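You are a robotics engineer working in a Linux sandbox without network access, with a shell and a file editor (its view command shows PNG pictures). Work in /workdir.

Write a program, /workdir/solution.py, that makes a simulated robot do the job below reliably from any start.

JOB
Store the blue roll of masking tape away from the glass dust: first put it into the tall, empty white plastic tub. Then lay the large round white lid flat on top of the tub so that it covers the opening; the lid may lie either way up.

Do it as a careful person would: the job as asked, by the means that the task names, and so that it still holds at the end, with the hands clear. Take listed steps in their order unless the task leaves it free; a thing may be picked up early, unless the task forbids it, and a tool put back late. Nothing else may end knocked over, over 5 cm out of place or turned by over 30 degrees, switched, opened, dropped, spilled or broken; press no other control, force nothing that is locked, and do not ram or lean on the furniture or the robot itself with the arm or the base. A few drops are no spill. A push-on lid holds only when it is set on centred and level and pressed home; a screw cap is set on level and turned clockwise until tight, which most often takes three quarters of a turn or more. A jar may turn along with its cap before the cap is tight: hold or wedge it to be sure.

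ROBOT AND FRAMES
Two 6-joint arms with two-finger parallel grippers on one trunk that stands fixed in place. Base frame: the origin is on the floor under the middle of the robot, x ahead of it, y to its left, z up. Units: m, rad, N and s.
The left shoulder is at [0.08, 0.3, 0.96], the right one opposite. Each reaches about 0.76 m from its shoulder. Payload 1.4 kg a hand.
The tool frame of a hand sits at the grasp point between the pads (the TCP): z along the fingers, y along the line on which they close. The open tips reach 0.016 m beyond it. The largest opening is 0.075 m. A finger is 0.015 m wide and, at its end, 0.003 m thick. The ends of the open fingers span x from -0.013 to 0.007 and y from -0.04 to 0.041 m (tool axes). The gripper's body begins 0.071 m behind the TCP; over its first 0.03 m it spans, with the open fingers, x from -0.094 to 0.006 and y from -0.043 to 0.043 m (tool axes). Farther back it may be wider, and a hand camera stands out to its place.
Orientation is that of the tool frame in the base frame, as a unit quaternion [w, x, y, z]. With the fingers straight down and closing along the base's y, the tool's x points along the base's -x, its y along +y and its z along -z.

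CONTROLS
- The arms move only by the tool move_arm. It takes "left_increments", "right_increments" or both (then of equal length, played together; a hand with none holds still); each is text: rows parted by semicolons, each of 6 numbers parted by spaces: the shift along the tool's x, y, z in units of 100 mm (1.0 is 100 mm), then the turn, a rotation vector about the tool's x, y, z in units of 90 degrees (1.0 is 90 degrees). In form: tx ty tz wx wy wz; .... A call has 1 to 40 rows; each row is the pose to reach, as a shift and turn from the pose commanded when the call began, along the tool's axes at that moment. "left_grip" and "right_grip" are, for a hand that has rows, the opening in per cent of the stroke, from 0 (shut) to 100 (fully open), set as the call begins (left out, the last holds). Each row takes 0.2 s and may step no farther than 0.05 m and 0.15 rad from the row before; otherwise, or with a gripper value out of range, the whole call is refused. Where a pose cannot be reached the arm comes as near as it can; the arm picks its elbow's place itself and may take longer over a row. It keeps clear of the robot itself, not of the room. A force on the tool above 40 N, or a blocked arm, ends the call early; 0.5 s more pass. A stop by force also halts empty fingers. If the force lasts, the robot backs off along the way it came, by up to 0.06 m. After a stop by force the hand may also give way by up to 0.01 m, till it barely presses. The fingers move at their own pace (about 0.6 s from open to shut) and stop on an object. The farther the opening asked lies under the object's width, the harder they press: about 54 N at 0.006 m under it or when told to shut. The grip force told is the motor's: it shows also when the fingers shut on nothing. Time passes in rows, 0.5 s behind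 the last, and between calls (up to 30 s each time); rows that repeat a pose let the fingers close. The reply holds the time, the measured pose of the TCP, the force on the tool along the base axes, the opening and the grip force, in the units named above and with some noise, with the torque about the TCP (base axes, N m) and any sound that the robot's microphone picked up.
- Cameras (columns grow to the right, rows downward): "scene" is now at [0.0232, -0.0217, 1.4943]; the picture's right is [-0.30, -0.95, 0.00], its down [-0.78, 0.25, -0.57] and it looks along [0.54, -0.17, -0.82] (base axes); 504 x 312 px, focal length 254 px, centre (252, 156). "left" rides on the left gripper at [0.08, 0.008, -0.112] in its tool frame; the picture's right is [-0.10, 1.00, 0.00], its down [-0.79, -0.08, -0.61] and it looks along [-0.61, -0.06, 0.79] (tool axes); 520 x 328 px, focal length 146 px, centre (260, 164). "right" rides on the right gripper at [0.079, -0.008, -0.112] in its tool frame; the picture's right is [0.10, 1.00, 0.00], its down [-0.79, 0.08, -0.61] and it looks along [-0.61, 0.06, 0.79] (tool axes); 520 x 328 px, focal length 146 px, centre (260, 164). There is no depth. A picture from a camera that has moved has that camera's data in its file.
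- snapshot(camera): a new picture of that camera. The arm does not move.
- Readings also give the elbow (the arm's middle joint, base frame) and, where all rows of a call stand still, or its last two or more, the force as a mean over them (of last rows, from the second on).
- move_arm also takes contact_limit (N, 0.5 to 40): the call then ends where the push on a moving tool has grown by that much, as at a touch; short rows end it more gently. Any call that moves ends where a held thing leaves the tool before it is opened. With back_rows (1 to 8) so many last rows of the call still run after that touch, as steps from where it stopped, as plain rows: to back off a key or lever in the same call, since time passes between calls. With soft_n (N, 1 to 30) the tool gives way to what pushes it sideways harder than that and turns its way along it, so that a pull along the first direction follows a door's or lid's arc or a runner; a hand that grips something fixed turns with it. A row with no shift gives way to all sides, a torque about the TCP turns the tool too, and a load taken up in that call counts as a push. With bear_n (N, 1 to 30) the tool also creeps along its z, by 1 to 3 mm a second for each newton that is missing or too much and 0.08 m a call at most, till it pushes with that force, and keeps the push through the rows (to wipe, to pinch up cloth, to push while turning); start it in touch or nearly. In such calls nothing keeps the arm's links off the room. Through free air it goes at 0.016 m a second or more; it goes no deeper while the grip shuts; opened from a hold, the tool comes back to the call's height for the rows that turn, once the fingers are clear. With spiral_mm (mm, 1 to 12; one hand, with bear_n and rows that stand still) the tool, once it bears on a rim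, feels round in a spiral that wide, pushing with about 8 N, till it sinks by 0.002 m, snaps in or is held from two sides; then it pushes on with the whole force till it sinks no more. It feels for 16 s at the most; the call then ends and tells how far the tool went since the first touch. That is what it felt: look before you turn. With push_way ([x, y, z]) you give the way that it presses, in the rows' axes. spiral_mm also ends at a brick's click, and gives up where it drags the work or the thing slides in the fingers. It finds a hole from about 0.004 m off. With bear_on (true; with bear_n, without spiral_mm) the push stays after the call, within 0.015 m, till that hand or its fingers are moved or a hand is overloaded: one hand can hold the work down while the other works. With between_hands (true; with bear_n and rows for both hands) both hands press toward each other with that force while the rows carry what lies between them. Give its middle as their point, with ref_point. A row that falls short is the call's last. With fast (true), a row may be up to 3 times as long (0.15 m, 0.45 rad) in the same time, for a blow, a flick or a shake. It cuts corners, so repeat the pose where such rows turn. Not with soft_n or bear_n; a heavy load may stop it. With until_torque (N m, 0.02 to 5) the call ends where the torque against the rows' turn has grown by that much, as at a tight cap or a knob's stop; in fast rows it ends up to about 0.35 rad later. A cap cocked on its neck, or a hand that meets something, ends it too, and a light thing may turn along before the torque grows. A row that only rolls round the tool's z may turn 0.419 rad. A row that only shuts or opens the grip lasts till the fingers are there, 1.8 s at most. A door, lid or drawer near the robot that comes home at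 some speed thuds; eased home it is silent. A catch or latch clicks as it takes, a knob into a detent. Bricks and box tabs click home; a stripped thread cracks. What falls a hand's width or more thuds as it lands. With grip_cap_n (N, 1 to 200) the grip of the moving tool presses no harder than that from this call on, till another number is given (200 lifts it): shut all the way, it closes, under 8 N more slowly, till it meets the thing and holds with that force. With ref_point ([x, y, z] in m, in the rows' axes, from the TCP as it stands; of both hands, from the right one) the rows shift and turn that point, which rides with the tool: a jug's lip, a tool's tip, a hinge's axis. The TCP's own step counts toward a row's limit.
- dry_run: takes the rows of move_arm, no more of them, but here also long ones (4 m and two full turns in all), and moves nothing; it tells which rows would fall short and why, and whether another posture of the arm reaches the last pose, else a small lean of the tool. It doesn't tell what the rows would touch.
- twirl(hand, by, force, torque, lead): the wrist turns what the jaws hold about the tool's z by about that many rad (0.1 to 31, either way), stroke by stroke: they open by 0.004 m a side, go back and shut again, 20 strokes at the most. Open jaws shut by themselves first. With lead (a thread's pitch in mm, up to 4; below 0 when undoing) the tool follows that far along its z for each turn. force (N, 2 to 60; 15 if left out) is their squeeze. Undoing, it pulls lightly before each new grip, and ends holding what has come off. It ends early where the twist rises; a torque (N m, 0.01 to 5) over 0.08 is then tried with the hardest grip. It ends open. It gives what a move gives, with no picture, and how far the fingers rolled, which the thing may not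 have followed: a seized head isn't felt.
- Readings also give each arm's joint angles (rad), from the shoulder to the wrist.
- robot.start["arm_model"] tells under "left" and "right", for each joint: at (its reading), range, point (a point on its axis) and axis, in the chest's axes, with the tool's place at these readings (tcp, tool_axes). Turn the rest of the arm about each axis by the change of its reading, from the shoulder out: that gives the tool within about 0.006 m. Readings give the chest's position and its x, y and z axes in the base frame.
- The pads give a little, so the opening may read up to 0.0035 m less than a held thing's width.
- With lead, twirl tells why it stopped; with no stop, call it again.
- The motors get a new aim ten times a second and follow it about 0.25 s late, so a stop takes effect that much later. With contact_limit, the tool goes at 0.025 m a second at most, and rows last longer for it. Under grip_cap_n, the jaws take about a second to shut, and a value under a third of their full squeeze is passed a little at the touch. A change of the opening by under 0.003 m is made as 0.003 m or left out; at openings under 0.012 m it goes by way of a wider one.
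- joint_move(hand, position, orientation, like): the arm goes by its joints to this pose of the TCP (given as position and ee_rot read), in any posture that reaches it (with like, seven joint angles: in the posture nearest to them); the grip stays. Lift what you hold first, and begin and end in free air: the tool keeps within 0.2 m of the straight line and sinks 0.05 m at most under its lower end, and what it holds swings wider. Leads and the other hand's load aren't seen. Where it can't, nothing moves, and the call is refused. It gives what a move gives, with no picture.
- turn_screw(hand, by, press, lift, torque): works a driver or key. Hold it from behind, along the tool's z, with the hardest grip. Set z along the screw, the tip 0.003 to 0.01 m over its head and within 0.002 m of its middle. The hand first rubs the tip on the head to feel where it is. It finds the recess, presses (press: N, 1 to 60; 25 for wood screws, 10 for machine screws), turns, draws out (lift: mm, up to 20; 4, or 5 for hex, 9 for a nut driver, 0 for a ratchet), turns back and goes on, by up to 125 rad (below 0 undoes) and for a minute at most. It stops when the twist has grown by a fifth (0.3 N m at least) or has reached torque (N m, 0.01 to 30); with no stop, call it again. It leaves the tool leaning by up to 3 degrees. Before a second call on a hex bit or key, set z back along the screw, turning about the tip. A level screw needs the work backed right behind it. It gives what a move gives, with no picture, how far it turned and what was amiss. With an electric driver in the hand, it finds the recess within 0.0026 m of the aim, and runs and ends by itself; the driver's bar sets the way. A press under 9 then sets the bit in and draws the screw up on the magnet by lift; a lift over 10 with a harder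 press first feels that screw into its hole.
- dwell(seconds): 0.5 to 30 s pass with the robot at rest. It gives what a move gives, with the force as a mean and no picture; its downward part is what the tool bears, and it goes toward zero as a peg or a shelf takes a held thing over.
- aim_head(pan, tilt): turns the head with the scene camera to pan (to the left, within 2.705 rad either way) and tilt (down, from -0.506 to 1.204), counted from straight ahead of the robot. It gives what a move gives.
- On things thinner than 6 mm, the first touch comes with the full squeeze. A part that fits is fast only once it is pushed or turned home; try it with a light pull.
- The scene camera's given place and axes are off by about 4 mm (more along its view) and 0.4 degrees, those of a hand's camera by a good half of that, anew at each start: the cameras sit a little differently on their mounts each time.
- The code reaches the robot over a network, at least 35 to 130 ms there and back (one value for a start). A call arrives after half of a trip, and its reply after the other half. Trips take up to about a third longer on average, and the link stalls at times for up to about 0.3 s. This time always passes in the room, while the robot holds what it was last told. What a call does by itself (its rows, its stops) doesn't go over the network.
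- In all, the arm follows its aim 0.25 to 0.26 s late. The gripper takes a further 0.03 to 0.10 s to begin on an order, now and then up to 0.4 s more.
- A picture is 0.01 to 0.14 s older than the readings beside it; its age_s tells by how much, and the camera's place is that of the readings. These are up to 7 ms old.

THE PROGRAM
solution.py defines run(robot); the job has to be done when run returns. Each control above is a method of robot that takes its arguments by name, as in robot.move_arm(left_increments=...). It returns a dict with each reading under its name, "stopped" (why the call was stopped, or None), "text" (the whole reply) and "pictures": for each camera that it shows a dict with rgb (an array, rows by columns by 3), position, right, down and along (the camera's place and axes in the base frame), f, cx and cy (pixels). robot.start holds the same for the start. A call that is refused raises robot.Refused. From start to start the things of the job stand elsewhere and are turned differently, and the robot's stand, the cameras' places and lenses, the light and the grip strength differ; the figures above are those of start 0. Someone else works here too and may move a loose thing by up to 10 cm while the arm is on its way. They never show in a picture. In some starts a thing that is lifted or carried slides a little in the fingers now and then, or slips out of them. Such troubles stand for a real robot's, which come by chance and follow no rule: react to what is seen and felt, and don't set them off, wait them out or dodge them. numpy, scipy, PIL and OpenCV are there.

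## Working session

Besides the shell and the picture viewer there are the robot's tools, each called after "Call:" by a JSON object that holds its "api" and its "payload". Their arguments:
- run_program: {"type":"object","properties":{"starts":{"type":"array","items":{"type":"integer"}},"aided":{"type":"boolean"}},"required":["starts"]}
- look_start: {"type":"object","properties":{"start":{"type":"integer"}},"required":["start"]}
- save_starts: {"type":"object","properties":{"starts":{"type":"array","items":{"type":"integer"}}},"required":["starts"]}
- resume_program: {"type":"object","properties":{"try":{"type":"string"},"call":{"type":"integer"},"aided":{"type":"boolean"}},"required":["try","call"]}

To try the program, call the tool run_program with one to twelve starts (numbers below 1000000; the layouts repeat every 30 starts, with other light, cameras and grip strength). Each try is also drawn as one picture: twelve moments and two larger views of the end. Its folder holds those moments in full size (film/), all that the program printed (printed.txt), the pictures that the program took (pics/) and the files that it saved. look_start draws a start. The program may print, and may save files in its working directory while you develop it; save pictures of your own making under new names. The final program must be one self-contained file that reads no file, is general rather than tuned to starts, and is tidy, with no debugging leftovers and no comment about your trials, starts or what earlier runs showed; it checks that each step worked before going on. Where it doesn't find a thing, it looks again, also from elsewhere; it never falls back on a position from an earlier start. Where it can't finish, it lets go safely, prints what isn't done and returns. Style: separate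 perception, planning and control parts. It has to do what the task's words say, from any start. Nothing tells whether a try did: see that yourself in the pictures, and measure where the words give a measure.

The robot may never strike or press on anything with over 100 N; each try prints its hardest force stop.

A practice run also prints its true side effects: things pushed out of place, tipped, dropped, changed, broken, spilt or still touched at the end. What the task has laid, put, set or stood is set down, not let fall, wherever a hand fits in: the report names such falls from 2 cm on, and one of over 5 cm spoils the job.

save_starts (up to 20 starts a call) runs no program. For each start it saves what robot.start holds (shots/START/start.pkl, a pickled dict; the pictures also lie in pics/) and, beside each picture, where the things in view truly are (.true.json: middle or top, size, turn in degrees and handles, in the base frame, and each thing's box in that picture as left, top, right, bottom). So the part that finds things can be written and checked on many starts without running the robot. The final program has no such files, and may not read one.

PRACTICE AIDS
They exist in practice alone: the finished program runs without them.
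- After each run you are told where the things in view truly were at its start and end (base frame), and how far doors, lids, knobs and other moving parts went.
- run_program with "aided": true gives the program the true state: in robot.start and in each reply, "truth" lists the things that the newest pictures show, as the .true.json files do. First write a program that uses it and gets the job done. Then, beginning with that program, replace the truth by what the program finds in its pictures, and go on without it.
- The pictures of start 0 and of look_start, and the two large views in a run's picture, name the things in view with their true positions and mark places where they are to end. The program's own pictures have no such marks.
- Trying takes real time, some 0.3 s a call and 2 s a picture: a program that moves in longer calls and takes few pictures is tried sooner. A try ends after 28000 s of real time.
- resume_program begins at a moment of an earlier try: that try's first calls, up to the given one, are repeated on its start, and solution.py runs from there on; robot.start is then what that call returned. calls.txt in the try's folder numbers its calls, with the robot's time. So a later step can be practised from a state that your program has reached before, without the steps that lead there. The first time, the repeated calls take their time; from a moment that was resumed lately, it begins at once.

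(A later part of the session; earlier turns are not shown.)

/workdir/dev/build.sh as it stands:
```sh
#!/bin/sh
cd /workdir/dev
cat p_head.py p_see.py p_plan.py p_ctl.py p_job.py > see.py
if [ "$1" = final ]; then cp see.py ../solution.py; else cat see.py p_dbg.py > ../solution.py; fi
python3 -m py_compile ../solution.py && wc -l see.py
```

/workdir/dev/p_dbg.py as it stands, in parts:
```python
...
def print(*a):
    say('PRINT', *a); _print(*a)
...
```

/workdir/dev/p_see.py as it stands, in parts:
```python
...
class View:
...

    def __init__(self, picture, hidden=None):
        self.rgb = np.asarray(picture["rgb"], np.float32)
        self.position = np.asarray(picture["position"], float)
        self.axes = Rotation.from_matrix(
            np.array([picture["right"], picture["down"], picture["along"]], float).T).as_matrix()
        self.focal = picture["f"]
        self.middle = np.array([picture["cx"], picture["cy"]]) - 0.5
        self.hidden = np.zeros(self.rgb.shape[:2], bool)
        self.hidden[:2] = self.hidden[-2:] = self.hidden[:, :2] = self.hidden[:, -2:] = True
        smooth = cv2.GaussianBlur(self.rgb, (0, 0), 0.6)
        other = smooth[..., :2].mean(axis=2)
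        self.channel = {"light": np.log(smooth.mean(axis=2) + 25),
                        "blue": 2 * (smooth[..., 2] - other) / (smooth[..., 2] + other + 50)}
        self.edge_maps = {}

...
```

```bash
cd /workdir/dev; cat p_plan.py p_ctl.py
```

```text
# ---------------------------------------------------------------------------- planning

STROKE = 0.075          # largest opening of a gripper
RELEASE = 0.014         # the fingers open by this much to let go
CLUTTER_Z = 0.81        # ways through the air keep above the small things on the bench
YAWS = np.radians(np.arange(0, 360, 10))
UNFIT = 50.0            # cost from which on a posture is of no use


def box(xs, ys, zs):
    return np.array([[x, y, z] for x in xs for y in ys for z in zs])


def gripper_parts(width):
    """Corners of the convex parts of a gripper in its tool frame: fingers, slide and motor."""
    finger = np.vstack([box((-0.008, 0.007), (0, 0.003), [0.016]),
                        box((-0.094, 0.012), (0, 0.028), [-0.05])]) + [0, width / 2, 0]
    return [finger, finger * [1, -1, 1],
            box((-0.094, 0.008), (-0.044, 0.044), (-0.08, -0.055)),
            box((-0.073, -0.015), (-0.025, 0.025), (-0.15, -0.08))]


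PLATE = box(np.linspace(-0.1, PLATE_X, 12), np.linspace(-PLATE_Y, PLATE_Y, 35), (PLATE_Z - 0.03, PLATE_Z))
CAMERA_PARTS = [box((-0.015, 0.071), (-0.012, 0.012), (-0.131, -0.111)),
                box((0.071, 0.103), (-0.022, 0.022), (-0.137, -0.105))]


def hand_points(width, spacing=0.012):
    """Points all over a hand, in its tool frame."""
    shares = np.linspace(0, 1, 10)[:, None, None, None]
    points = np.vstack([(part + shares * (part[:, None] - part)).reshape(-1, 3)
                        for part in gripper_parts(width) + CAMERA_PARTS])
    return points[np.unique(np.round(points / spacing), axis=0, return_index=True)[1]]


@dataclass
class Hold:
    """How a hand holds a thing, in its tool frame."""
    shape: Shape
    ring: Ring
    way_out: np.ndarray     # the open hand draws back this way
    thickness: float        # of what the fingers close on
    opening: float          # of the open hand
    cost: float = 0.0

    def points(self):
        return np.vstack([self.ring.circle(self.shape.radius, side * self.shape.height / 2)
                          for side in (-1, 1)])

    def poses(self, centre, yaws):
        """Tool poses that have the thing level at this centre, turned by these angles."""
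        R = turn(np.multiply.outer(yaws, UP)) @ turn_onto(FINGERS_DOWN @ self.ring.axis, UP) @ FINGERS_DOWN
        return Pose(centre - R @ self.ring.centre, R)

    def nearest_pose(self, centre, near):
        """Of those poses the one whose orientation is nearest to the given pose's."""
        R = turn_onto(near.R @ self.ring.axis, UP) @ near.R
        return Pose(centre - R @ self.ring.centre, R)


def wall_holds(shape):
    """Holds from above on the wall of a thing: on either side, with the fingers more or less aslant."""
    wall, opening, tip_height = {"tape": (TAPE_R - TAPE_HOLE_R, 0.045, 0.005),
                                 "lid": (LID_WALL, 0.028, 0.0045)}[shape.name]
    holds = []
    for slant in np.radians(np.arange(10, 46, 5)):
        axis = np.array([-np.sin(slant), 0, -np.cos(slant)])
        above_middle = tip_height - shape.height / 2 - axis @ [0.007, 0, 0.016]
        for side in (-1, 1):
            centre = np.array([0, side * (shape.radius - wall / 2), 0]) - above_middle * axis
            holds.append(Hold(shape, Ring(centre, axis), axis, wall, opening, 6 * (slant - 0.4) ** 2))
    return holds


def face_hold(arm):
    """A hold across the faces of the tape, from which it can hang down into the tub."""
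    return Hold(TAPE, Ring(np.array([-0.012, 0, 0.043]), np.array([0.0, arm.outward, 0])), -UP, TAPE_H, 0.056)


def damped_step(rates, error, damping):
    """The joint steps that best take away each error, given how fast each joint changes it."""
    stiffness = rates @ np.swapaxes(rates, 1, 2) + np.multiply.outer(damping, np.eye(6))
    return np.linalg.solve(stiffness, rates @ error[..., None])[..., 0]


class Arm:
    """Kinematics of one arm. Postures are stacked: one row of six joint angles each."""
    JOINTS = [0, 1, 3, 4, 5, 6]
    EASY = np.array([0.0, 0.5, 1.6, 0.5, np.pi / 2, 0.0])
    LEAST_BEND = 0.5        # a straighter elbow follows its aim badly
    LINK_RADIUS = 0.05
    WRIST = np.array([[-0.044, 0, -0.168]])     # in the tool frame

    def __init__(self, start, side):
        model = {key: np.array(value) for key, value in start["arm_model"][side].items()}
        origin, chest = np.array(start["chest position"]), np.array(start["chest axes"])
        self.outward = 1 if side == "left" else -1
        self.rest = model["at"][self.JOINTS]
        self.points = origin + model["point"][self.JOINTS] @ chest
        self.axes = unit(model["axis"][self.JOINTS] @ chest)
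        self.tool = Pose(origin + model["tcp"] @ chest,
                         Rotation.from_matrix((model["tool_axes"] @ chest).T).as_matrix())
        self.low, self.high = (model["range"][self.JOINTS] + [0.06, -0.06]).T
        self.low[2] = self.LEAST_BEND

    def chain(self, postures):
        """Tool poses, and for each joint a point on its axis and the axis."""
        R, shift = np.tile(np.eye(3), (len(postures), 1, 1)), np.zeros((len(postures), 3))
        points, axes = [], []
        for point, axis, angles in zip(self.points, self.axes, (postures - self.rest).T):
            points.append(R @ point + shift)
            axes.append(R @ axis)
            R = R @ turn(np.outer(angles, axis))
            shift = points[-1] - R @ point
        return Pose(R @ self.tool.p + shift, R @ self.tool.R), np.stack(points, 1), np.stack(axes, 1)

    def pose(self, posture):
        return self.chain(posture[None])[0][0]

    def errors(self, postures, goals, lever):
        """How far the tool is from its goals (turns count by the lever), and how fast each joint moves it."""
        poses, points, axes = self.chain(postures)
        return (np.hstack([goals.p - poses.p, lever * turn_vector(goals.R @ np.swapaxes(poses.R, 1, 2))]),
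                np.concatenate([np.cross(axes, poses.p[:, None] - points), lever * axes], axis=2))

    def solve(self, goals, seed=None, lever=0.1):
        """Postures nearest to the goal poses, and by how far they miss."""
        if seed is None:
            seed = np.tile(self.EASY, (len(goals.p), 1))
            seed[:, 0] = np.arctan2(*(goals.p - self.points[0]).T[1::-1])
        postures = np.clip(np.broadcast_to(seed, (len(goals.p), 6)), self.low, self.high)
        error, rates = self.errors(postures, goals, lever)
        damping = np.full(len(postures), 1e-4)
        for _ in range(30):
            step = damped_step(rates, error, damping)
            at_end = ((postures <= self.low) & (step < 0)) | ((postures >= self.high) & (step > 0))
            step = damped_step(rates * ~at_end[..., None], error, damping)
            largest = np.abs(step).max(axis=1, keepdims=True)
            if largest.max() < 1e-4:
                break
            trial = np.clip(postures + step / np.maximum(1, largest / 0.4), self.low, self.high)
            new_error, new_rates = self.errors(trial, goals, lever)
            better = np.linalg.norm(new_error, axis=1) < np.linalg.norm(error, axis=1)
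            postures[better], error[better], rates[better] = trial[better], new_error[better], new_rates[better]
            damping = np.where(better, np.maximum(1e-4, damping / 3), 10 * damping)
        return postures, np.linalg.norm(error, axis=1)

    def near(self, goal, seed=None):
        """The posture for one pose; where it must, it gives up some of the pose's turn."""
        return self.solve(goal[None], self.solve(goal[None], seed)[0], lever=0.03)[0][0]

    def strain(self, postures):
        """A cost that grows towards the ends of the joints' ranges and with a bent wrist."""
        room = np.minimum(postures - self.low, self.high - postures)
        return (10 * short_of(0.4, room) ** 2).sum(1) + (postures[:, 4] - self.EASY[4]) ** 2 \
            + 0.1 * postures[:, 5] ** 2

    def body(self, postures, tool_points, skew=np.eye(3)):
        """Points of the hand and along forearm and wrist, and the radius round each."""
        poses, joints, _ = self.chain(postures)
        shares = np.linspace(0, 1, 8)[:, None]
        links = np.hstack([joints[:, 2:3] + shares * (joints[:, 3:4] - joints[:, 2:3]), poses.place(self.WRIST)])
        radii = np.r_[np.zeros(len(tool_points)), np.full(links.shape[1], self.LINK_RADIUS)]
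        return np.hstack([poses.turned(skew).place(tool_points), links]), radii

    def link_parts(self, posture):
        """Points round the forearm and round the wrist."""
        poses, (joints,), _ = self.chain(posture[None])
        ball = self.LINK_RADIUS * unit(box(*[(-1, 0, 1)] * 3))
        ends = joints[2], joints[3], poses[0].place(self.WRIST)
        return [np.vstack([first + ball, second + ball]) for first, second in zip(ends, ends[1:])]

    def drawn_in(self, aside=1.2):
        """A posture high up near the shoulder; turned aside, it leaves the bench in full view."""
        swing = turn(aside * self.outward * UP)
        place = at_height(self.points[0], 1.07) + swing @ [0.25, 0, 0]
        return self.near(Pose(place, swing @ turn([0, -0.44, 0]) @ FINGERS_DOWN))


def corner_distance(beside, above):
    return np.where((beside > 0) & (above > 0), np.hypot(beside, above), np.maximum(beside, above))


def beside_plate(points):
    return corner_distance(points[..., 0] - PLATE_X, np.abs(points[..., 1]) - PLATE_Y)


def free_room(points, tub):
    """Distance of points from the tub and from the robot's own plate."""
    return np.minimum(corner_distance(flat_distance(points, tub) - LID_R, points[..., 2] - tub[2]),
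                      corner_distance(beside_plate(points), points[..., 2] - PLATE_Z))


def room_in_tub(points, tub):
    depth = tub[2] - points[..., 2]
    wall = TUB_R - TUB_WALL - (TUB_R - TUB_FOOT_R) * np.clip(depth / TUB_H, 0, 1)
    return corner_distance(wall - flat_distance(points, tub), -depth)


def stance_costs(arm, holds, centre, tub, rises):
    """For each hold and yaw: the cost of being at the thing and higher up, and the first posture."""
    poses = [hold.poses(centre, YAWS) for hold in holds]
    poses = Pose(np.vstack([pose.p for pose in poses]), np.vstack([pose.R for pose in poses]))
    hand = hand_points(holds[0].opening, 0.03)
    cost, stances = np.repeat([hold.cost for hold in holds], len(YAWS)), []
    for rise in rises:
        postures, misses = arm.solve(poses.shifted(rise * UP), stances[-1] if stances else None)
        points, radii = arm.body(postures, hand)
        room = (free_room(points, tub) - radii).min(1)
        cost = cost + (arm.strain(postures) + 4000 * short_of(0.05, room) ** 2 + (misses / 0.004) ** 2) / len(rises) \
            + UNFIT * ((misses > 0.002 + 0.3 * rise) | (room < 0.015))
        stances.append(postures)
    return cost.reshape(len(holds), -1), stances[0].reshape(len(holds), -1, 6)


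def densify(arm, corners, step=0.03, swing=0.1):
    """Postures along straight lines between the corners, near enough to each other for one row each."""
    path = [corners[0]]
    for corner in corners[1:]:
        line = np.linspace(path[-1], corner, 9)
        poses = arm.chain(line)[0]
        shifts = np.linalg.norm(np.diff(poses.p, axis=0), axis=1)
        turns = np.linalg.norm(turn_vector(np.swapaxes(poses.R[:-1], 1, 2) @ poses.R[1:]), axis=1)
        count = int(np.ceil(8 * max(shifts.max() / step, turns.max() / swing, 0.01)))
        path.extend(np.linspace(path[-1], corner, count + 1)[1:])


def way_through_air(arm, start, goal, tool_points, tub):
    """Corners of a short way between two postures that keeps clear of the tub and the bench."""
    def raised(posture, height, aside):
        pose = arm.pose(posture)
        place = at_height(pose.p, max(height, pose.p[2])) + aside * unit(at_height(pose.p - tub, 0))
        return arm.near(Pose(place, pose.R), posture)

    def cost(corners):
        points, radii = arm.body(densify(arm, corners), tool_points)
        room = (np.minimum(free_room(points, tub), points[..., 2] - CLUTTER_Z) - radii).min(1)
        touching = room.min() < min(0.01, room[0] - 0.005, room[-1] - 0.005)
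        return 0.05 * len(room) + 1000 * (short_of(0.045, room) ** 2).sum() + UNFIT * touching

    ways = [[start, goal]]
    for height in (0.92, 1.06, 1.12, 1.2):
        for aside in (0.0, 0.06):
            first, last = raised(start, height, aside), raised(goal, height, aside)
            ways += [[start, first, goal], [start, last, goal], [start, first, last, goal]]
    costs = [cost(way) for way in ways]
    if min(costs) >= UNFIT:
        raise Setback("there is no free way past the tub")
    return ways[int(np.argmin(costs))][1:]


def way_down(arm, posture, hold, middle, room_of, skew=np.eye(3), margin=0.01):
    """Postures that lower a held thing towards middle, as far as the hand keeps its margin.

    Also gives the height of the thing's lowest point at each of them."""
    load = hold.points()
    tool_points = np.vstack([load, hand_points(hold.thickness + RELEASE)])

    def survey(candidate):
        points, radii = arm.body(candidate[None], tool_points, skew)
        thing = points[0, :len(load)]
        return room_of(points[0]) - radii, thing.mean(0), thing[:, 2].min()

    def faults(candidate, previous, height):
        room, centre, _ = survey(candidate)
        return np.r_[short_of(2 * margin, room), 10 * (centre[2] - height),
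                     0.15 * (centre - middle)[:2], 0.02 * (candidate - previous)]

    path, heights = [np.clip(posture, arm.low + 1e-3, arm.high - 1e-3)], [survey(posture)[2]]
    for step in (0.012, 0.004):
        while heights[-1] > middle[2] + 0.003:
            height = survey(path[-1])[1][2] - min(step, heights[-1] - middle[2])
            found = least_squares(faults, path[-1], bounds=(arm.low, arm.high), args=(path[-1], height),
                                  max_nfev=12).x
            room, centre, lowest = survey(found)
            if room.min() < margin or centre[2] > height + step / 3:
                break
            path.append(found)
            heights.append(lowest)
    return np.array(path), np.array(heights)


def over_tub(arm, hold, tub):
    """A posture that has the held tape above the tub, with the rim in the hand camera's view."""
    bearing = np.arctan2(*(tub - arm.points[0])[1::-1])
    roll = -np.pi / 2 * np.round(hold.ring.axis[1])
    R = turn(bearing * UP) @ turn([0, -0.75, 0]) @ turn(roll * UP) @ FINGERS_DOWN
    lowest = ((hold.points() - hold.ring.centre) @ R[2]).min()
    return arm.near(Pose(tub + (0.05 - lowest) * UP - R @ hold.ring.centre, R))


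def way_onto_support(arm, hold, support, tub):
    """Postures that set a held thing down on the level place whose middle is support."""
    (costs,), (postures,) = stance_costs(arm, [hold], at_height(support, max(support[2] + 0.06, 0.9)), tub, [0.0])
    return way_down(arm, postures[costs.argmin()], hold, support, lambda points: points[:, 2] - support[2] + 0.012)[0]


def way_into_tub(arm, posture, hold, tub, skew=np.eye(3)):
    floor = tub - (TUB_H - TUB_WALL) * UP
    return way_down(arm, posture, hold, floor, lambda points: room_in_tub(points, tub), skew)


@dataclass
class Pick:
    """A way for one arm to take a thing from where it lies."""
    side: str
    hold: Hold
    pose: Pose
    cost: float


@dataclass
class Plan:
    """Who picks a thing up, and who brings it to the tub in which hold."""
    pick: Pick
    carrier: str
    hold: Hold
    cost: float


def faces_other_arm(side, hold):
    """Whether a thing held by its wall sticks out of the hand towards the other arm."""
    return (hold.ring.centre[1] < 0) == (side == "left")


def picks(arms, shape, centre, tub, busy):
    """For each arm and hold the best way to take a thing. busy(places) tells where the bench isn't bare."""
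    holds, found = wall_holds(shape), []
    for side, arm in arms.items():
        on_tub = centre[2] > tub[2]
        costs, _ = stance_costs(arm, holds, centre, tub, (0.03, 0.06) if on_tub else (0.0, 0.1))
        for hold, cost in zip(holds, costs):
            poses = hold.poses(centre, YAWS)
            if not on_tub:
                outward = unit(at_height(poses.p - centre, 0))
                cost = cost + 2 * busy(at_height(centre, BENCH_Z) + (shape.radius + 0.025) * outward)
                cost += 1000 * short_of(0.06, beside_plate(poses.place(CAMERA_PARTS[1])).min(1)) ** 2
            if cost.min() < UNFIT:
                found.append(Pick(side, hold, poses[cost.argmin()], cost.min()))
    return found


def cheapest(options, what):
    best = min(options, key=lambda option: option.cost, default=None)
    if best is None or best.cost >= UNFIT:
        raise Setback(f"no arm reaches {what}")
    return best


def plan_tape(arms, tape, tub, busy):
    """The plan that lets the tape go lowest in the tub."""
    options, plans = picks(arms, TAPE, tape, tub, busy), []
    for side, arm in arms.items():
        own = [pick for pick in options if pick.side == side]
        passed = [pick for pick in options if pick.side != side and faces_other_arm(pick.side, pick.hold)]
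        for choice in filter(None, (own, passed)):
            pick = cheapest(choice, "the tape")
            hold = pick.hold if choice is own else face_hold(arm)
            heights = way_into_tub(arm, over_tub(arm, hold, tub), hold, tub)[1]
            enters = heights[0] > tub[2] and heights[-1] < tub[2] - 0.03
            cost = pick.cost + 100 * (heights[-1] - BENCH_Z) if enters else UNFIT
            plans.append(Plan(pick, side, hold, cost))
    return cheapest(plans, "both the tape and the tub")


def seat_costs(arm, holds, tub):
    return stance_costs(arm, holds, tub + LID_H / 2 * UP, tub, (0.06, 0.03))


def lookout(above_seat, hold, distance):
    """The pose so far beside the tub that the hand's camera sees the rim past the held lid."""
    aside = unit(at_height(above_seat.R @ hold.ring.centre, 0))
    back = unit(at_height(above_seat.R[:, 0], 0))
    return above_seat.shifted(distance * (aside + 0.3 * back))


def plan_lid(arms, lid, tub, busy):
    """The easiest plan for the lid; it changes hands only where one arm can't do it all."""
    options, holds, plans = picks(arms, LID, lid, tub, busy), wall_holds(LID), []
    for side, arm in arms.items():
        for hold, cost in zip(holds, seat_costs(arm, holds, tub)[0].min(1)):
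            for pick in options:
                if pick.side == side and np.allclose(pick.hold.ring.centre, hold.ring.centre):
                    detour = (pick.pose.R @ hold.ring.centre) @ (tub - lid) > 0
                    plans.append(Plan(pick, side, hold, pick.cost + cost + detour))
                elif pick.side != side and faces_other_arm(pick.side, pick.hold) and faces_other_arm(side, hold):
                    plans.append(Plan(pick, side, hold, pick.cost + cost + 15))
    return cheapest(plans, "both the lid and the tub")


def meeting(giver, given, taker, taken, origin, tub):
    """Postures in which two arms both hold a thing, over the bench near where it lay."""
    giver_hand, taker_hand = hand_points(given.thickness + RELEASE), hand_points(taken.opening)
    pairs = []
    for height, share, inward in product((0.9, 0.98, 1.08), (0, 0.2, 0.4), (-0.06, 0, 0.06, 0.12)):
        place = at_height(origin + share * (tub - origin), 0)
        centre = at_height(place - inward * unit(place), height)
        (give,), (give_postures,) = stance_costs(giver, [given], centre, tub, (0.0, 0.05))
        (take,), (take_postures,) = stance_costs(taker, [taken], centre, tub, (0.0, 0.07))
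        sides = [unit(at_height(hold.poses(centre, YAWS).p - centre, 0)) for hold in (given, taken)]
        costs = give[:, None] + take + 2 * (1 + sides[0] @ sides[1].T) + share + 100 * inward ** 2 + 4 * height
        pairs += [(costs[i, k], give_postures[i], take_postures[k]) for i, k in np.argwhere(costs < UNFIT)]
    best, least = None, UNFIT
    for cost, give, take in sorted(pairs, key=lambda pair: pair[0])[:300]:
        if cost < least:
            (first,), first_radii = giver.body(give[None], giver_hand)
            (second,), second_radii = taker.body(take[None], taker_hand)
            distances, nearest = cKDTree(first).query(second)
            room = (distances - first_radii[nearest] - second_radii).min()
            cost += 1e4 * short_of(0.04, room) ** 2 + UNFIT * (room < 0.015)
            if cost < least:
                best, least = (give, take), cost
    if best is None:
        raise Setback("the hands can't meet")
    return best


# ----------------------------------------------------------------------------- control

class Rig:
    """The robot: its newest readings, its hands and its cameras."""

    def __init__(self, robot):
        self.robot = robot
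        self.readings = robot.start
        self.head = None
        self.newest = None      # picture of the head camera, while nothing has moved since
        self.hands = {side: Hand(self, side) for side in ("left", "right")}
        self.arms = {side: hand.arm for side, hand in self.hands.items()}

    def move(self, **order):
        self.newest = None
        try:
            self.readings = self.robot.move_arm(**order)
        except self.robot.Refused as refusal:
            raise Setback(f"a move was refused ({refusal})") from None
        return self.readings["stopped"]

    def check_grips(self):
        for hand in self.hands.values():
            if hand.hold and not hand.grips(hand.hold):
                lost, hand.hold = hand.hold, None
                raise Setback(f"the {lost.shape.name} left the {hand.side} hand")

    def view(self, camera):
        """A new picture, without the parts that the robot itself covers."""
        view = View(self.robot.snapshot(camera=camera)["pictures"][camera])
        view.hide(PLATE)
        for hand in self.hands.values() if camera == "scene" else [self.hands[camera]]:
            for part in gripper_parts(hand.width):
                view.hide(hand.pose.place(part))
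            if camera == "scene":
                for part in [*map(hand.pose.place, CAMERA_PARTS), *hand.arm.link_parts(hand.posture)]:
                    view.hide(part)
        return view

    def head_view(self, pan, tilt):
        if self.head != (pan, tilt):
            self.readings = self.robot.aim_head(pan=pan, tilt=tilt)
            self.head, self.newest = (pan, tilt), None
        self.newest = self.newest or self.view("scene")
        return self.newest


class Hand:
    """One arm with its gripper. It remembers what it holds and its way back into free air."""
    PLAY = np.radians([0.2, 0.62, 0.55, 0.35, 0.25, 0.3])    # friction keeps the joints this far behind
    MOST_ROWS = 40

    def __init__(self, rig, side):
        self.rig, self.side = rig, side
        self.arm = Arm(rig.robot.start, side)
        self.lead = np.zeros(6)     # of the joints' aims over their readings
        self.hold = None
        self.way_back = []

    @property
    def posture(self):
        return np.array(self.rig.readings[self.side + "_joint angles"])[Arm.JOINTS]

    @property
    def pose(self):
        return self.arm.pose(self.posture)

    @property
    def width(self):
        return self.rig.readings[self.side + "_width"]

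    def grips(self, hold):
        return max(0.001, hold.thickness - 0.006) < self.width < hold.thickness + 0.005

    def set_opening(self, width):
        """Open to this width, or shut on what is there with 0."""
        self.rig.move(**{self.side + "_increments": "0 0 0 0 0 0; 0 0 0 0 0 0",
                         self.side + "_grip": float(np.clip(100 * width / STROKE, 0, 100))})

    def follow(self, corners, step=0.03):
        """Move through these postures, aiming each joint ahead by its play."""
        path = densify(self.arm, [self.posture, *corners], step)
        path = np.vstack([path[1:], path[-1]])
        for part in np.array_split(path, 1 + (len(path) - 1) // self.MOST_ROWS):
            aims = [self.posture + self.lead]
            for before, after in zip([self.posture, *part], part):
                self.lead = np.clip(self.lead + 5 * (after - before), -self.PLAY, self.PLAY)
                aims.append(after + self.lead)
            poses = self.arm.chain(np.array(aims))[0]
            rows = np.hstack([(poses.p[1:] - poses.p[0]) @ poses.R[0] / 0.1,
                              turn_vector(poses.R[0].T @ poses.R[1:]) / (np.pi / 2)])
            stopped = self.rig.move(**{self.side + "_increments": "; ".join(
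                " ".join(f"{value:.5f}" for value in row) for row in rows)})
            self.lead = np.clip(aims[-1] - self.posture, -self.PLAY, self.PLAY) * (not stopped)
            self.rig.check_grips()
            if stopped:
                raise Setback(f"the {self.side} arm was stopped ({stopped})")
            if np.linalg.norm(self.pose.p - self.arm.pose(part[-1]).p) > 0.025:
                raise Setback(f"the {self.side} arm fell short of its aim")

    def line_to(self, goal, slack):
        """Postures along the straight line to a pose nearby; where they must, they give up some of its turn."""
        here = self.pose
        shares = np.linspace(0, 1, 2 + int(np.linalg.norm(goal.p - here.p) / 0.025))[1:, None]
        line = Pose(here.p + shares * (goal.p - here.p), turn(shares * turn_vector(goal.R @ here.R.T)) @ here.R)
        postures, misses = self.arm.solve(line, self.posture, lever=0.03)
        if misses.max() > slack:
            raise Setback(f"the {self.side} arm can't reach its aim")
        return postures

    def slide_to(self, goal, step=0.015, slack=0.008):
        self.follow(self.line_to(goal, slack), step)

    def travel(self, posture, tub):
        """Go to a posture far off, clear of the tub and the bench."""
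        points = hand_points(self.width, 0.03)
        if self.hold:
            points = np.vstack([points, self.hold.points()])
        self.follow(way_through_air(self.arm, self.posture, posture, points, tub))

    def mark_way_out(self, shift):
        """Note the straight way out by this shift, for draw_back."""
        self.way_back = list(self.line_to(self.pose.shifted(shift), slack=0.03))

    def draw_back(self):
        way, self.way_back = self.way_back, []
        if way:
            self.follow(way, 0.02)

    def rise(self):
        """From an unknown place near or in the tub: go up first, then tilt the hand out over the rim."""
        start = self.pose
        self.set_opening(0.03)
        if start.p[2] < RIM_Z + 0.04:
            steps = [start.shifted([-0.012, 0, 0.04]), start.shifted([-0.02, 0, 0.08]),
                     start.shifted([-0.03, 0, 0.17]).turned(turn([0, -0.3, 0]))]
            self.follow([self.arm.near(step, self.posture) for step in steps], 0.02)
```

```bash
cd /workdir/dev; cat p_job.py
```

```text
# --------------------------------------------------------------------------------- job

HEAD_ANGLES = [(0.0, 0.95), (0.5, 1.0), (-0.5, 1.0)]
LID_ON_TUB_Z = RIM_Z + LID_H / 2
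LID_CENTRED = 0.005     # the lid is set again while it lies farther off the tub's middle
LID_COVERS = LID_FOOT_R - (TUB_R - TUB_WALL)
TRIES = 10


def seeming(centre, pivot, skew):
    """Where a level thing seems to be to the camera of a hand that is skewed about this pivot."""
    return Ring(pivot + skew.T @ (centre - pivot), skew.T @ UP)


def levelled(ring, pivot):
    """The reverse: the middle of a level thing that seems to be at ring, and the skew that its lean tells."""
    skew = turn_onto(ring.axis, UP)
    return pivot + skew @ (ring.centre - pivot), skew


class Job:
    def __init__(self, robot):
        self.rig = Rig(robot)
        self.hands = self.rig.hands
        self.tub = None         # middle of its rim, as the head camera sees it
        self.body_to_rim = np.zeros(3)      # by this the head camera sees the rim off from the tub's body
        self.plan = None        # for the thing in hand
        self.taken_at = None    # middle of that thing when its holder took it
        self.stances = []       # where the hands have been sent to in this step

    # Looking.

    def overviews(self):
        """Pictures of the bench: from the head in several directions, then from the free hands."""
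        for pan, tilt in HEAD_ANGLES:
            yield self.rig.head_view(pan, tilt)
        for hand in self.hands.values():
            if not hand.hold:
                hand.follow([hand.arm.drawn_in(-0.3)])
                view = self.rig.view(hand.side)
                hand.follow([hand.arm.drawn_in()])
                yield view

    def search(self, shape, z):
        """The middle of a thing that lies level at this height, and the picture that shows it."""
        for view in self.overviews():
            if (centre := find_level(view, shape, z)) is not None:
                return centre, view
        return None, None

    def find_tub(self):
        tub, view = self.search(TUB, RIM_Z)
        if tub is None:
            raise Setback("the tub is nowhere to be seen")
        body = find_tub_body(view, tub)
        agrees = body is not None and flat_distance(body, tub) < 0.012
        self.tub, self.body_to_rim = tub, (tub - body if agrees else np.zeros(3))

    def lid_offset(self):
        """How far the lid lies off the tub's middle, or None if it doesn't lie level on top of it."""
        for view in self.overviews():
            shape, centre = top_of_tub(view, self.tub)
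            if shape is TUB:
                break
            if shape is LID:
                body = find_tub_body(view, self.tub)
                if body is not None and flat_distance(body + self.body_to_rim, self.tub) > 0.005:
                    self.tub = body + self.body_to_rim
                return at_height(centre - self.tub, 0)
        return None

    def sight(self, hand, view, shape, centre, skew, most_change=0.035):
        """Find a level thing near centre in a hand's picture. Gives its middle and the hand's skew:
        the turn by which the hand truly differs from its readings."""
        pivot = hand.pose.p
        ring = find_near(view, shape, seeming(centre, pivot, skew), pivot, shift=max(0.008, most_change / 4))
        if ring is None:
            raise Setback(f"the {shape.name} isn't where it was")
        seen, skew = levelled(ring, pivot)
        if abs((view.position - ring.centre) @ ring.axis) < shape.height:   # edge-on, only its height shows well
            seen = at_height(centre, seen[2])
        if np.linalg.norm(seen - centre) > most_change:
            raise Setback(f"the {shape.name} has moved")
        return seen, skew

    def check_hold(self, hand):
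        """Measure how the thing sits in the hand. Gives the picture, without the part that the thing covers."""
        view, hold, pose = self.rig.view(hand.side), hand.hold, hand.pose
        ring = find_near(view, hold.shape, hold.ring.carried_by(pose), pose.p, shift=0.004)
        if ring is not None:
            hand.hold = replace(hold, ring=ring.seen_from(pose))
        view.hide(pose.place(hand.hold.points()))
        return view

    # Taking things.

    def tried(self, places):
        """How often a hand has been sent near each place: a new try had better come from another side."""
        return sum(flat_distance(places, stance) < 0.06 for stance in self.stances)

    def hindrance(self, view):
        return lambda places: clutter(view, places) + self.tried(places)

    def take(self, hand, hold, aim):
        """Close in on a thing by sight and grip it; aim is about the pose of the hand then. Gives the skew."""
        centre, way_out, skew = hold.ring.carried_by(aim).centre, aim.R @ hold.way_out, np.eye(3)
        hand.set_opening(hold.opening)
        hand.travel(hand.arm.near(aim.shifted(0.05 * way_out + 0.06 * UP)), self.tub)
        for back, most_change in ((0.05, 0.06), (0.025, 0.02), (0.008, 0.015)):
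            centre, skew = self.sight(hand, self.rig.view(hand.side), hold.shape, centre, skew, most_change)
            goal = hold.nearest_pose(centre, aim).turned(skew.T)
            hand.mark_way_out(goal.p + 0.07 * way_out - hand.pose.p)
            hand.slide_to(goal.shifted(back * way_out), slack=0.008 + back / 4)
        hand.slide_to(goal, 0.006)
        hand.set_opening(0)
        if not hand.grips(hold):
            raise Setback(f"the {hand.side} hand missed the {hold.shape.name}")
        hand.hold, hand.way_back, self.taken_at = hold, [], centre
        return skew

    def pick_up(self, plan, lift=0.1):
        hand, self.plan = self.hands[plan.pick.side], plan
        self.stances.append(plan.pick.pose.p)
        skew = self.take(hand, plan.pick.hold, plan.pick.pose)
        hand.slide_to(hand.pose.shifted(lift * UP))
        self.check_hold(hand)
        return skew

    def holder(self):
        return next((hand for hand in self.hands.values() if hand.hold), None)

    def carrier(self):
        """The hand that is to bring the thing to the tub; the other one passes it on first if it has it."""
        giver, taker = self.holder(), self.hands[self.plan.carrier]
        if giver is not taker:
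            give, take = meeting(giver.arm, giver.hold, taker.arm, self.plan.hold, self.taken_at, self.tub)
            giver.travel(give, self.tub)
            self.take(taker, self.plan.hold, taker.arm.pose(take))
            self.let_go(giver, 0.06)
            self.park(giver)
        return taker

    def let_go(self, hand, rise=0.0):
        """Open a little and draw back: straight up by rise, or else the way that the hand came."""
        hold, hand.hold = hand.hold, None
        hand.set_opening(hold.thickness + RELEASE)
        if rise:
            hand.mark_way_out(rise * UP)
        hand.draw_back()

    def park(self, hand):
        if self.tub is None:
            hand.follow([hand.arm.drawn_in()])
        else:
            hand.travel(hand.arm.drawn_in(), self.tub)

    # The steps.

    def clear_view(self):
        for hand in self.hands.values():
            hand.rise()
            self.park(hand)

    def stow_tape(self):
        self.find_tub()
        if not self.holder():
            tape, view = self.search(TAPE, BENCH_Z + TAPE_H / 2)
            if tape is None:
                nearer = min(self.hands.values(), key=lambda hand: flat_distance(hand.arm.points[0], self.tub))
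                self.check_tape_in_tub(nearer)
                return
            self.pick_up(plan_tape(self.rig.arms, tape, self.tub, self.hindrance(view)))
        hand = self.carrier()
        self.lower_into_tub(hand)
        self.check_tape_in_tub(hand)

    def lower_into_tub(self, hand):
        """Take the tape as far down as the hand fits, looking at the rim on the way, and let go."""
        hand.travel(over_tub(hand.arm, hand.hold, self.tub), self.tub)
        tub, skew = self.tub, np.eye(3)
        for down_to in (RIM_Z + 0.005, RIM_Z - 0.04, BENCH_Z):
            tub, skew = self.sight(hand, self.check_hold(hand), TUB, tub, skew)
            path, heights = way_into_tub(hand.arm, hand.posture, hand.hold, tub, skew)
            if heights[-1] > tub[2] - 0.02:
                raise Setback("the hand finds no way into the tub")
            path = path[:1 + np.count_nonzero(heights[1:] > down_to)]
            hand.way_back = [*path[::-1], *hand.way_back]
            hand.follow(path, 0.012)
        self.let_go(hand)

    def check_tape_in_tub(self, hand):
        """Look down into the tub, and park the hand."""
        hand.travel(over_tub(hand.arm, face_hold(hand.arm), self.tub), self.tub)
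        view = self.rig.view(hand.side)
        tub, skew = self.sight(hand, view, TUB, self.tub, np.eye(3))
        if blue_share(view, seeming(tub, hand.pose.p, skew), 0.9 * TUB_R) < 0.005:
            raise Setback("the tape isn't seen in the tub")
        self.park(hand)

    def cover_tub(self):
        if self.holder() or self.lid_offset() is None:
            self.find_tub()
            if not self.holder():
                lid, view = self.search(LID, BENCH_Z + LID_H / 2)
                if lid is None:
                    raise Setback("the lid is nowhere to be seen")
                self.pick_up(plan_lid(self.rig.arms, lid, self.tub, self.hindrance(view)))
            self.lay_on_tub(self.carrier())
        for allowed in (LID_CENTRED, LID_CENTRED, LID_COVERS):
            off = self.lid_offset()
            if off is None:
                raise Setback("the lid doesn't lie on the tub")
            if np.linalg.norm(off) < allowed:
                return
            self.centre_lid(off)
        raise Setback("the lid isn't seen to cover the tub")

    def lay_on_tub(self, hand):
        (costs,), (postures,) = seat_costs(hand.arm, [hand.hold], self.tub)
        if costs.min() >= UNFIT:
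            raise Setback(f"the {hand.side} arm can't bring the lid to the tub")
        aims = hand.arm.chain(postures)[0]
        aim = aims[np.argmin(costs + self.tried(aims.p))]
        self.stances.append(aim.p)
        hand.travel(hand.arm.near(lookout(aim, hand.hold, 0.15)), self.tub)
        self.seat_lid(hand, aim, *self.sight(hand, self.check_hold(hand), TUB, self.tub, np.eye(3)))

    def centre_lid(self, off):
        """Lift the lid from the tub a little and set it down anew."""
        lid = at_height(self.tub + off, LID_ON_TUB_Z)
        pick = cheapest(picks(self.rig.arms, LID, lid, self.tub, None), "the lid")
        skew = self.pick_up(Plan(pick, pick.side, pick.hold, pick.cost), lift=0.02)
        self.seat_lid(self.hands[pick.side], pick.pose, self.taken_at - off - LID_H / 2 * UP, skew)

    def seat_lid(self, hand, aim, tub, skew):
        """Hold the lid level over the tub, line it up with the rim that shows below it, and set it down."""
        def move_to(gap, aside=0.0, step=0.015):
            pose = hand.hold.nearest_pose(tub + (LID_H / 2 + gap) * UP, aim)
            hand.slide_to(lookout(pose, hand.hold, aside).turned(skew.T), step)
            hand.mark_way_out((0.05 - gap) * UP)

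        move_to(0.04, aside=0.03)
        view, pivot = self.check_hold(hand), hand.pose.p
        rim = find_rim_arc(view, seeming(tub, pivot, skew))
        if rim is None:
            raise Setback("the tub's rim isn't seen under the lid")
        tub, skew = levelled(rim, pivot)
        move_to(0.012)
        self.check_hold(hand)
        move_to(0.0, step=0.004)
        self.let_go(hand)
        self.park(hand)

    # Trying again, and giving up.

    def recover(self):
        """Bring the hands back into free air; they keep what they hold."""
        for hand in sorted(self.hands.values(), key=lambda h: h.hold is not None):
            if not hand.hold and hand.way_back:
                hand.set_opening(max(hand.width, 0.04))
            hand.draw_back()
            self.park(hand)

    def put_down(self):
        """Set down what is still held, below where it was taken."""
        if hand := self.holder():
            on_tub = flat_distance(self.taken_at, self.tub) < TUB_R
            support = at_height(self.taken_at, RIM_Z if on_tub else BENCH_Z)
            way = way_onto_support(hand.arm, hand.hold, support, self.tub)
            hand.travel(way[0], self.tub)
            hand.way_back = list(way[::-1])
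            hand.follow(way, 0.012)
            self.let_go(hand)
            self.park(hand)

    def leave_off(self):
        self.recover()
        self.put_down()

    def attempt(self, step):
        """Do a step, and after a setback try again from a new look; if that doesn't help, from a new grip."""
        self.stances, tries_in_hand = [], 0
        for count in range(TRIES):
            try:
                if count:
                    self.recover()
                tries_in_hand = tries_in_hand + 1 if self.holder() else 0
                if tries_in_hand > 2:
                    self.put_down()
                step()
                return True
            except Setback as setback:
                print(f"Setback: {setback}.")
        return False


def run(robot):
    job = Job(robot)
    if not (job.attempt(job.clear_view) and job.attempt(job.stow_tape)):
        job.attempt(job.leave_off)
        print("Not done: the tape is not in the tub, and the lid is not on it.")
    elif not job.attempt(job.cover_tub):
        job.attempt(job.leave_off)
        print("Not done: the tape is in the tub, but the lid does not cover it.")
    else:
        print("Done: the tape is in the tub and the lid covers it.")
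```

```bash
cd /workdir/dev; sed -i 's/def __init__(self, picture, hidden=None):/def __init__(self, picture):/' p_see.py
python3 - <<'E'
import re
s=open('p_plan.py').read()
print(len(re.findall(r'\btrial\b',s)))
s=re.sub(r'\btrial\b','stepped',s)
open('p_plan.py','w').write(s)
E
./build.sh final; awk 'length>120{print FILENAME": "FNR}' ../solution.py; grep -n -i -E 'truth|open\(|pickle|imwrite|debug|trial|\.save' ../solution.py; python3 -m pyflakes ../solution.py 2>&1 | head; md5sum ../solution.py
```

```text
3
1294 see.py
python3.13: No module named pyflakes
99567016a8487b197848fba641809d15  ../solution.py
```

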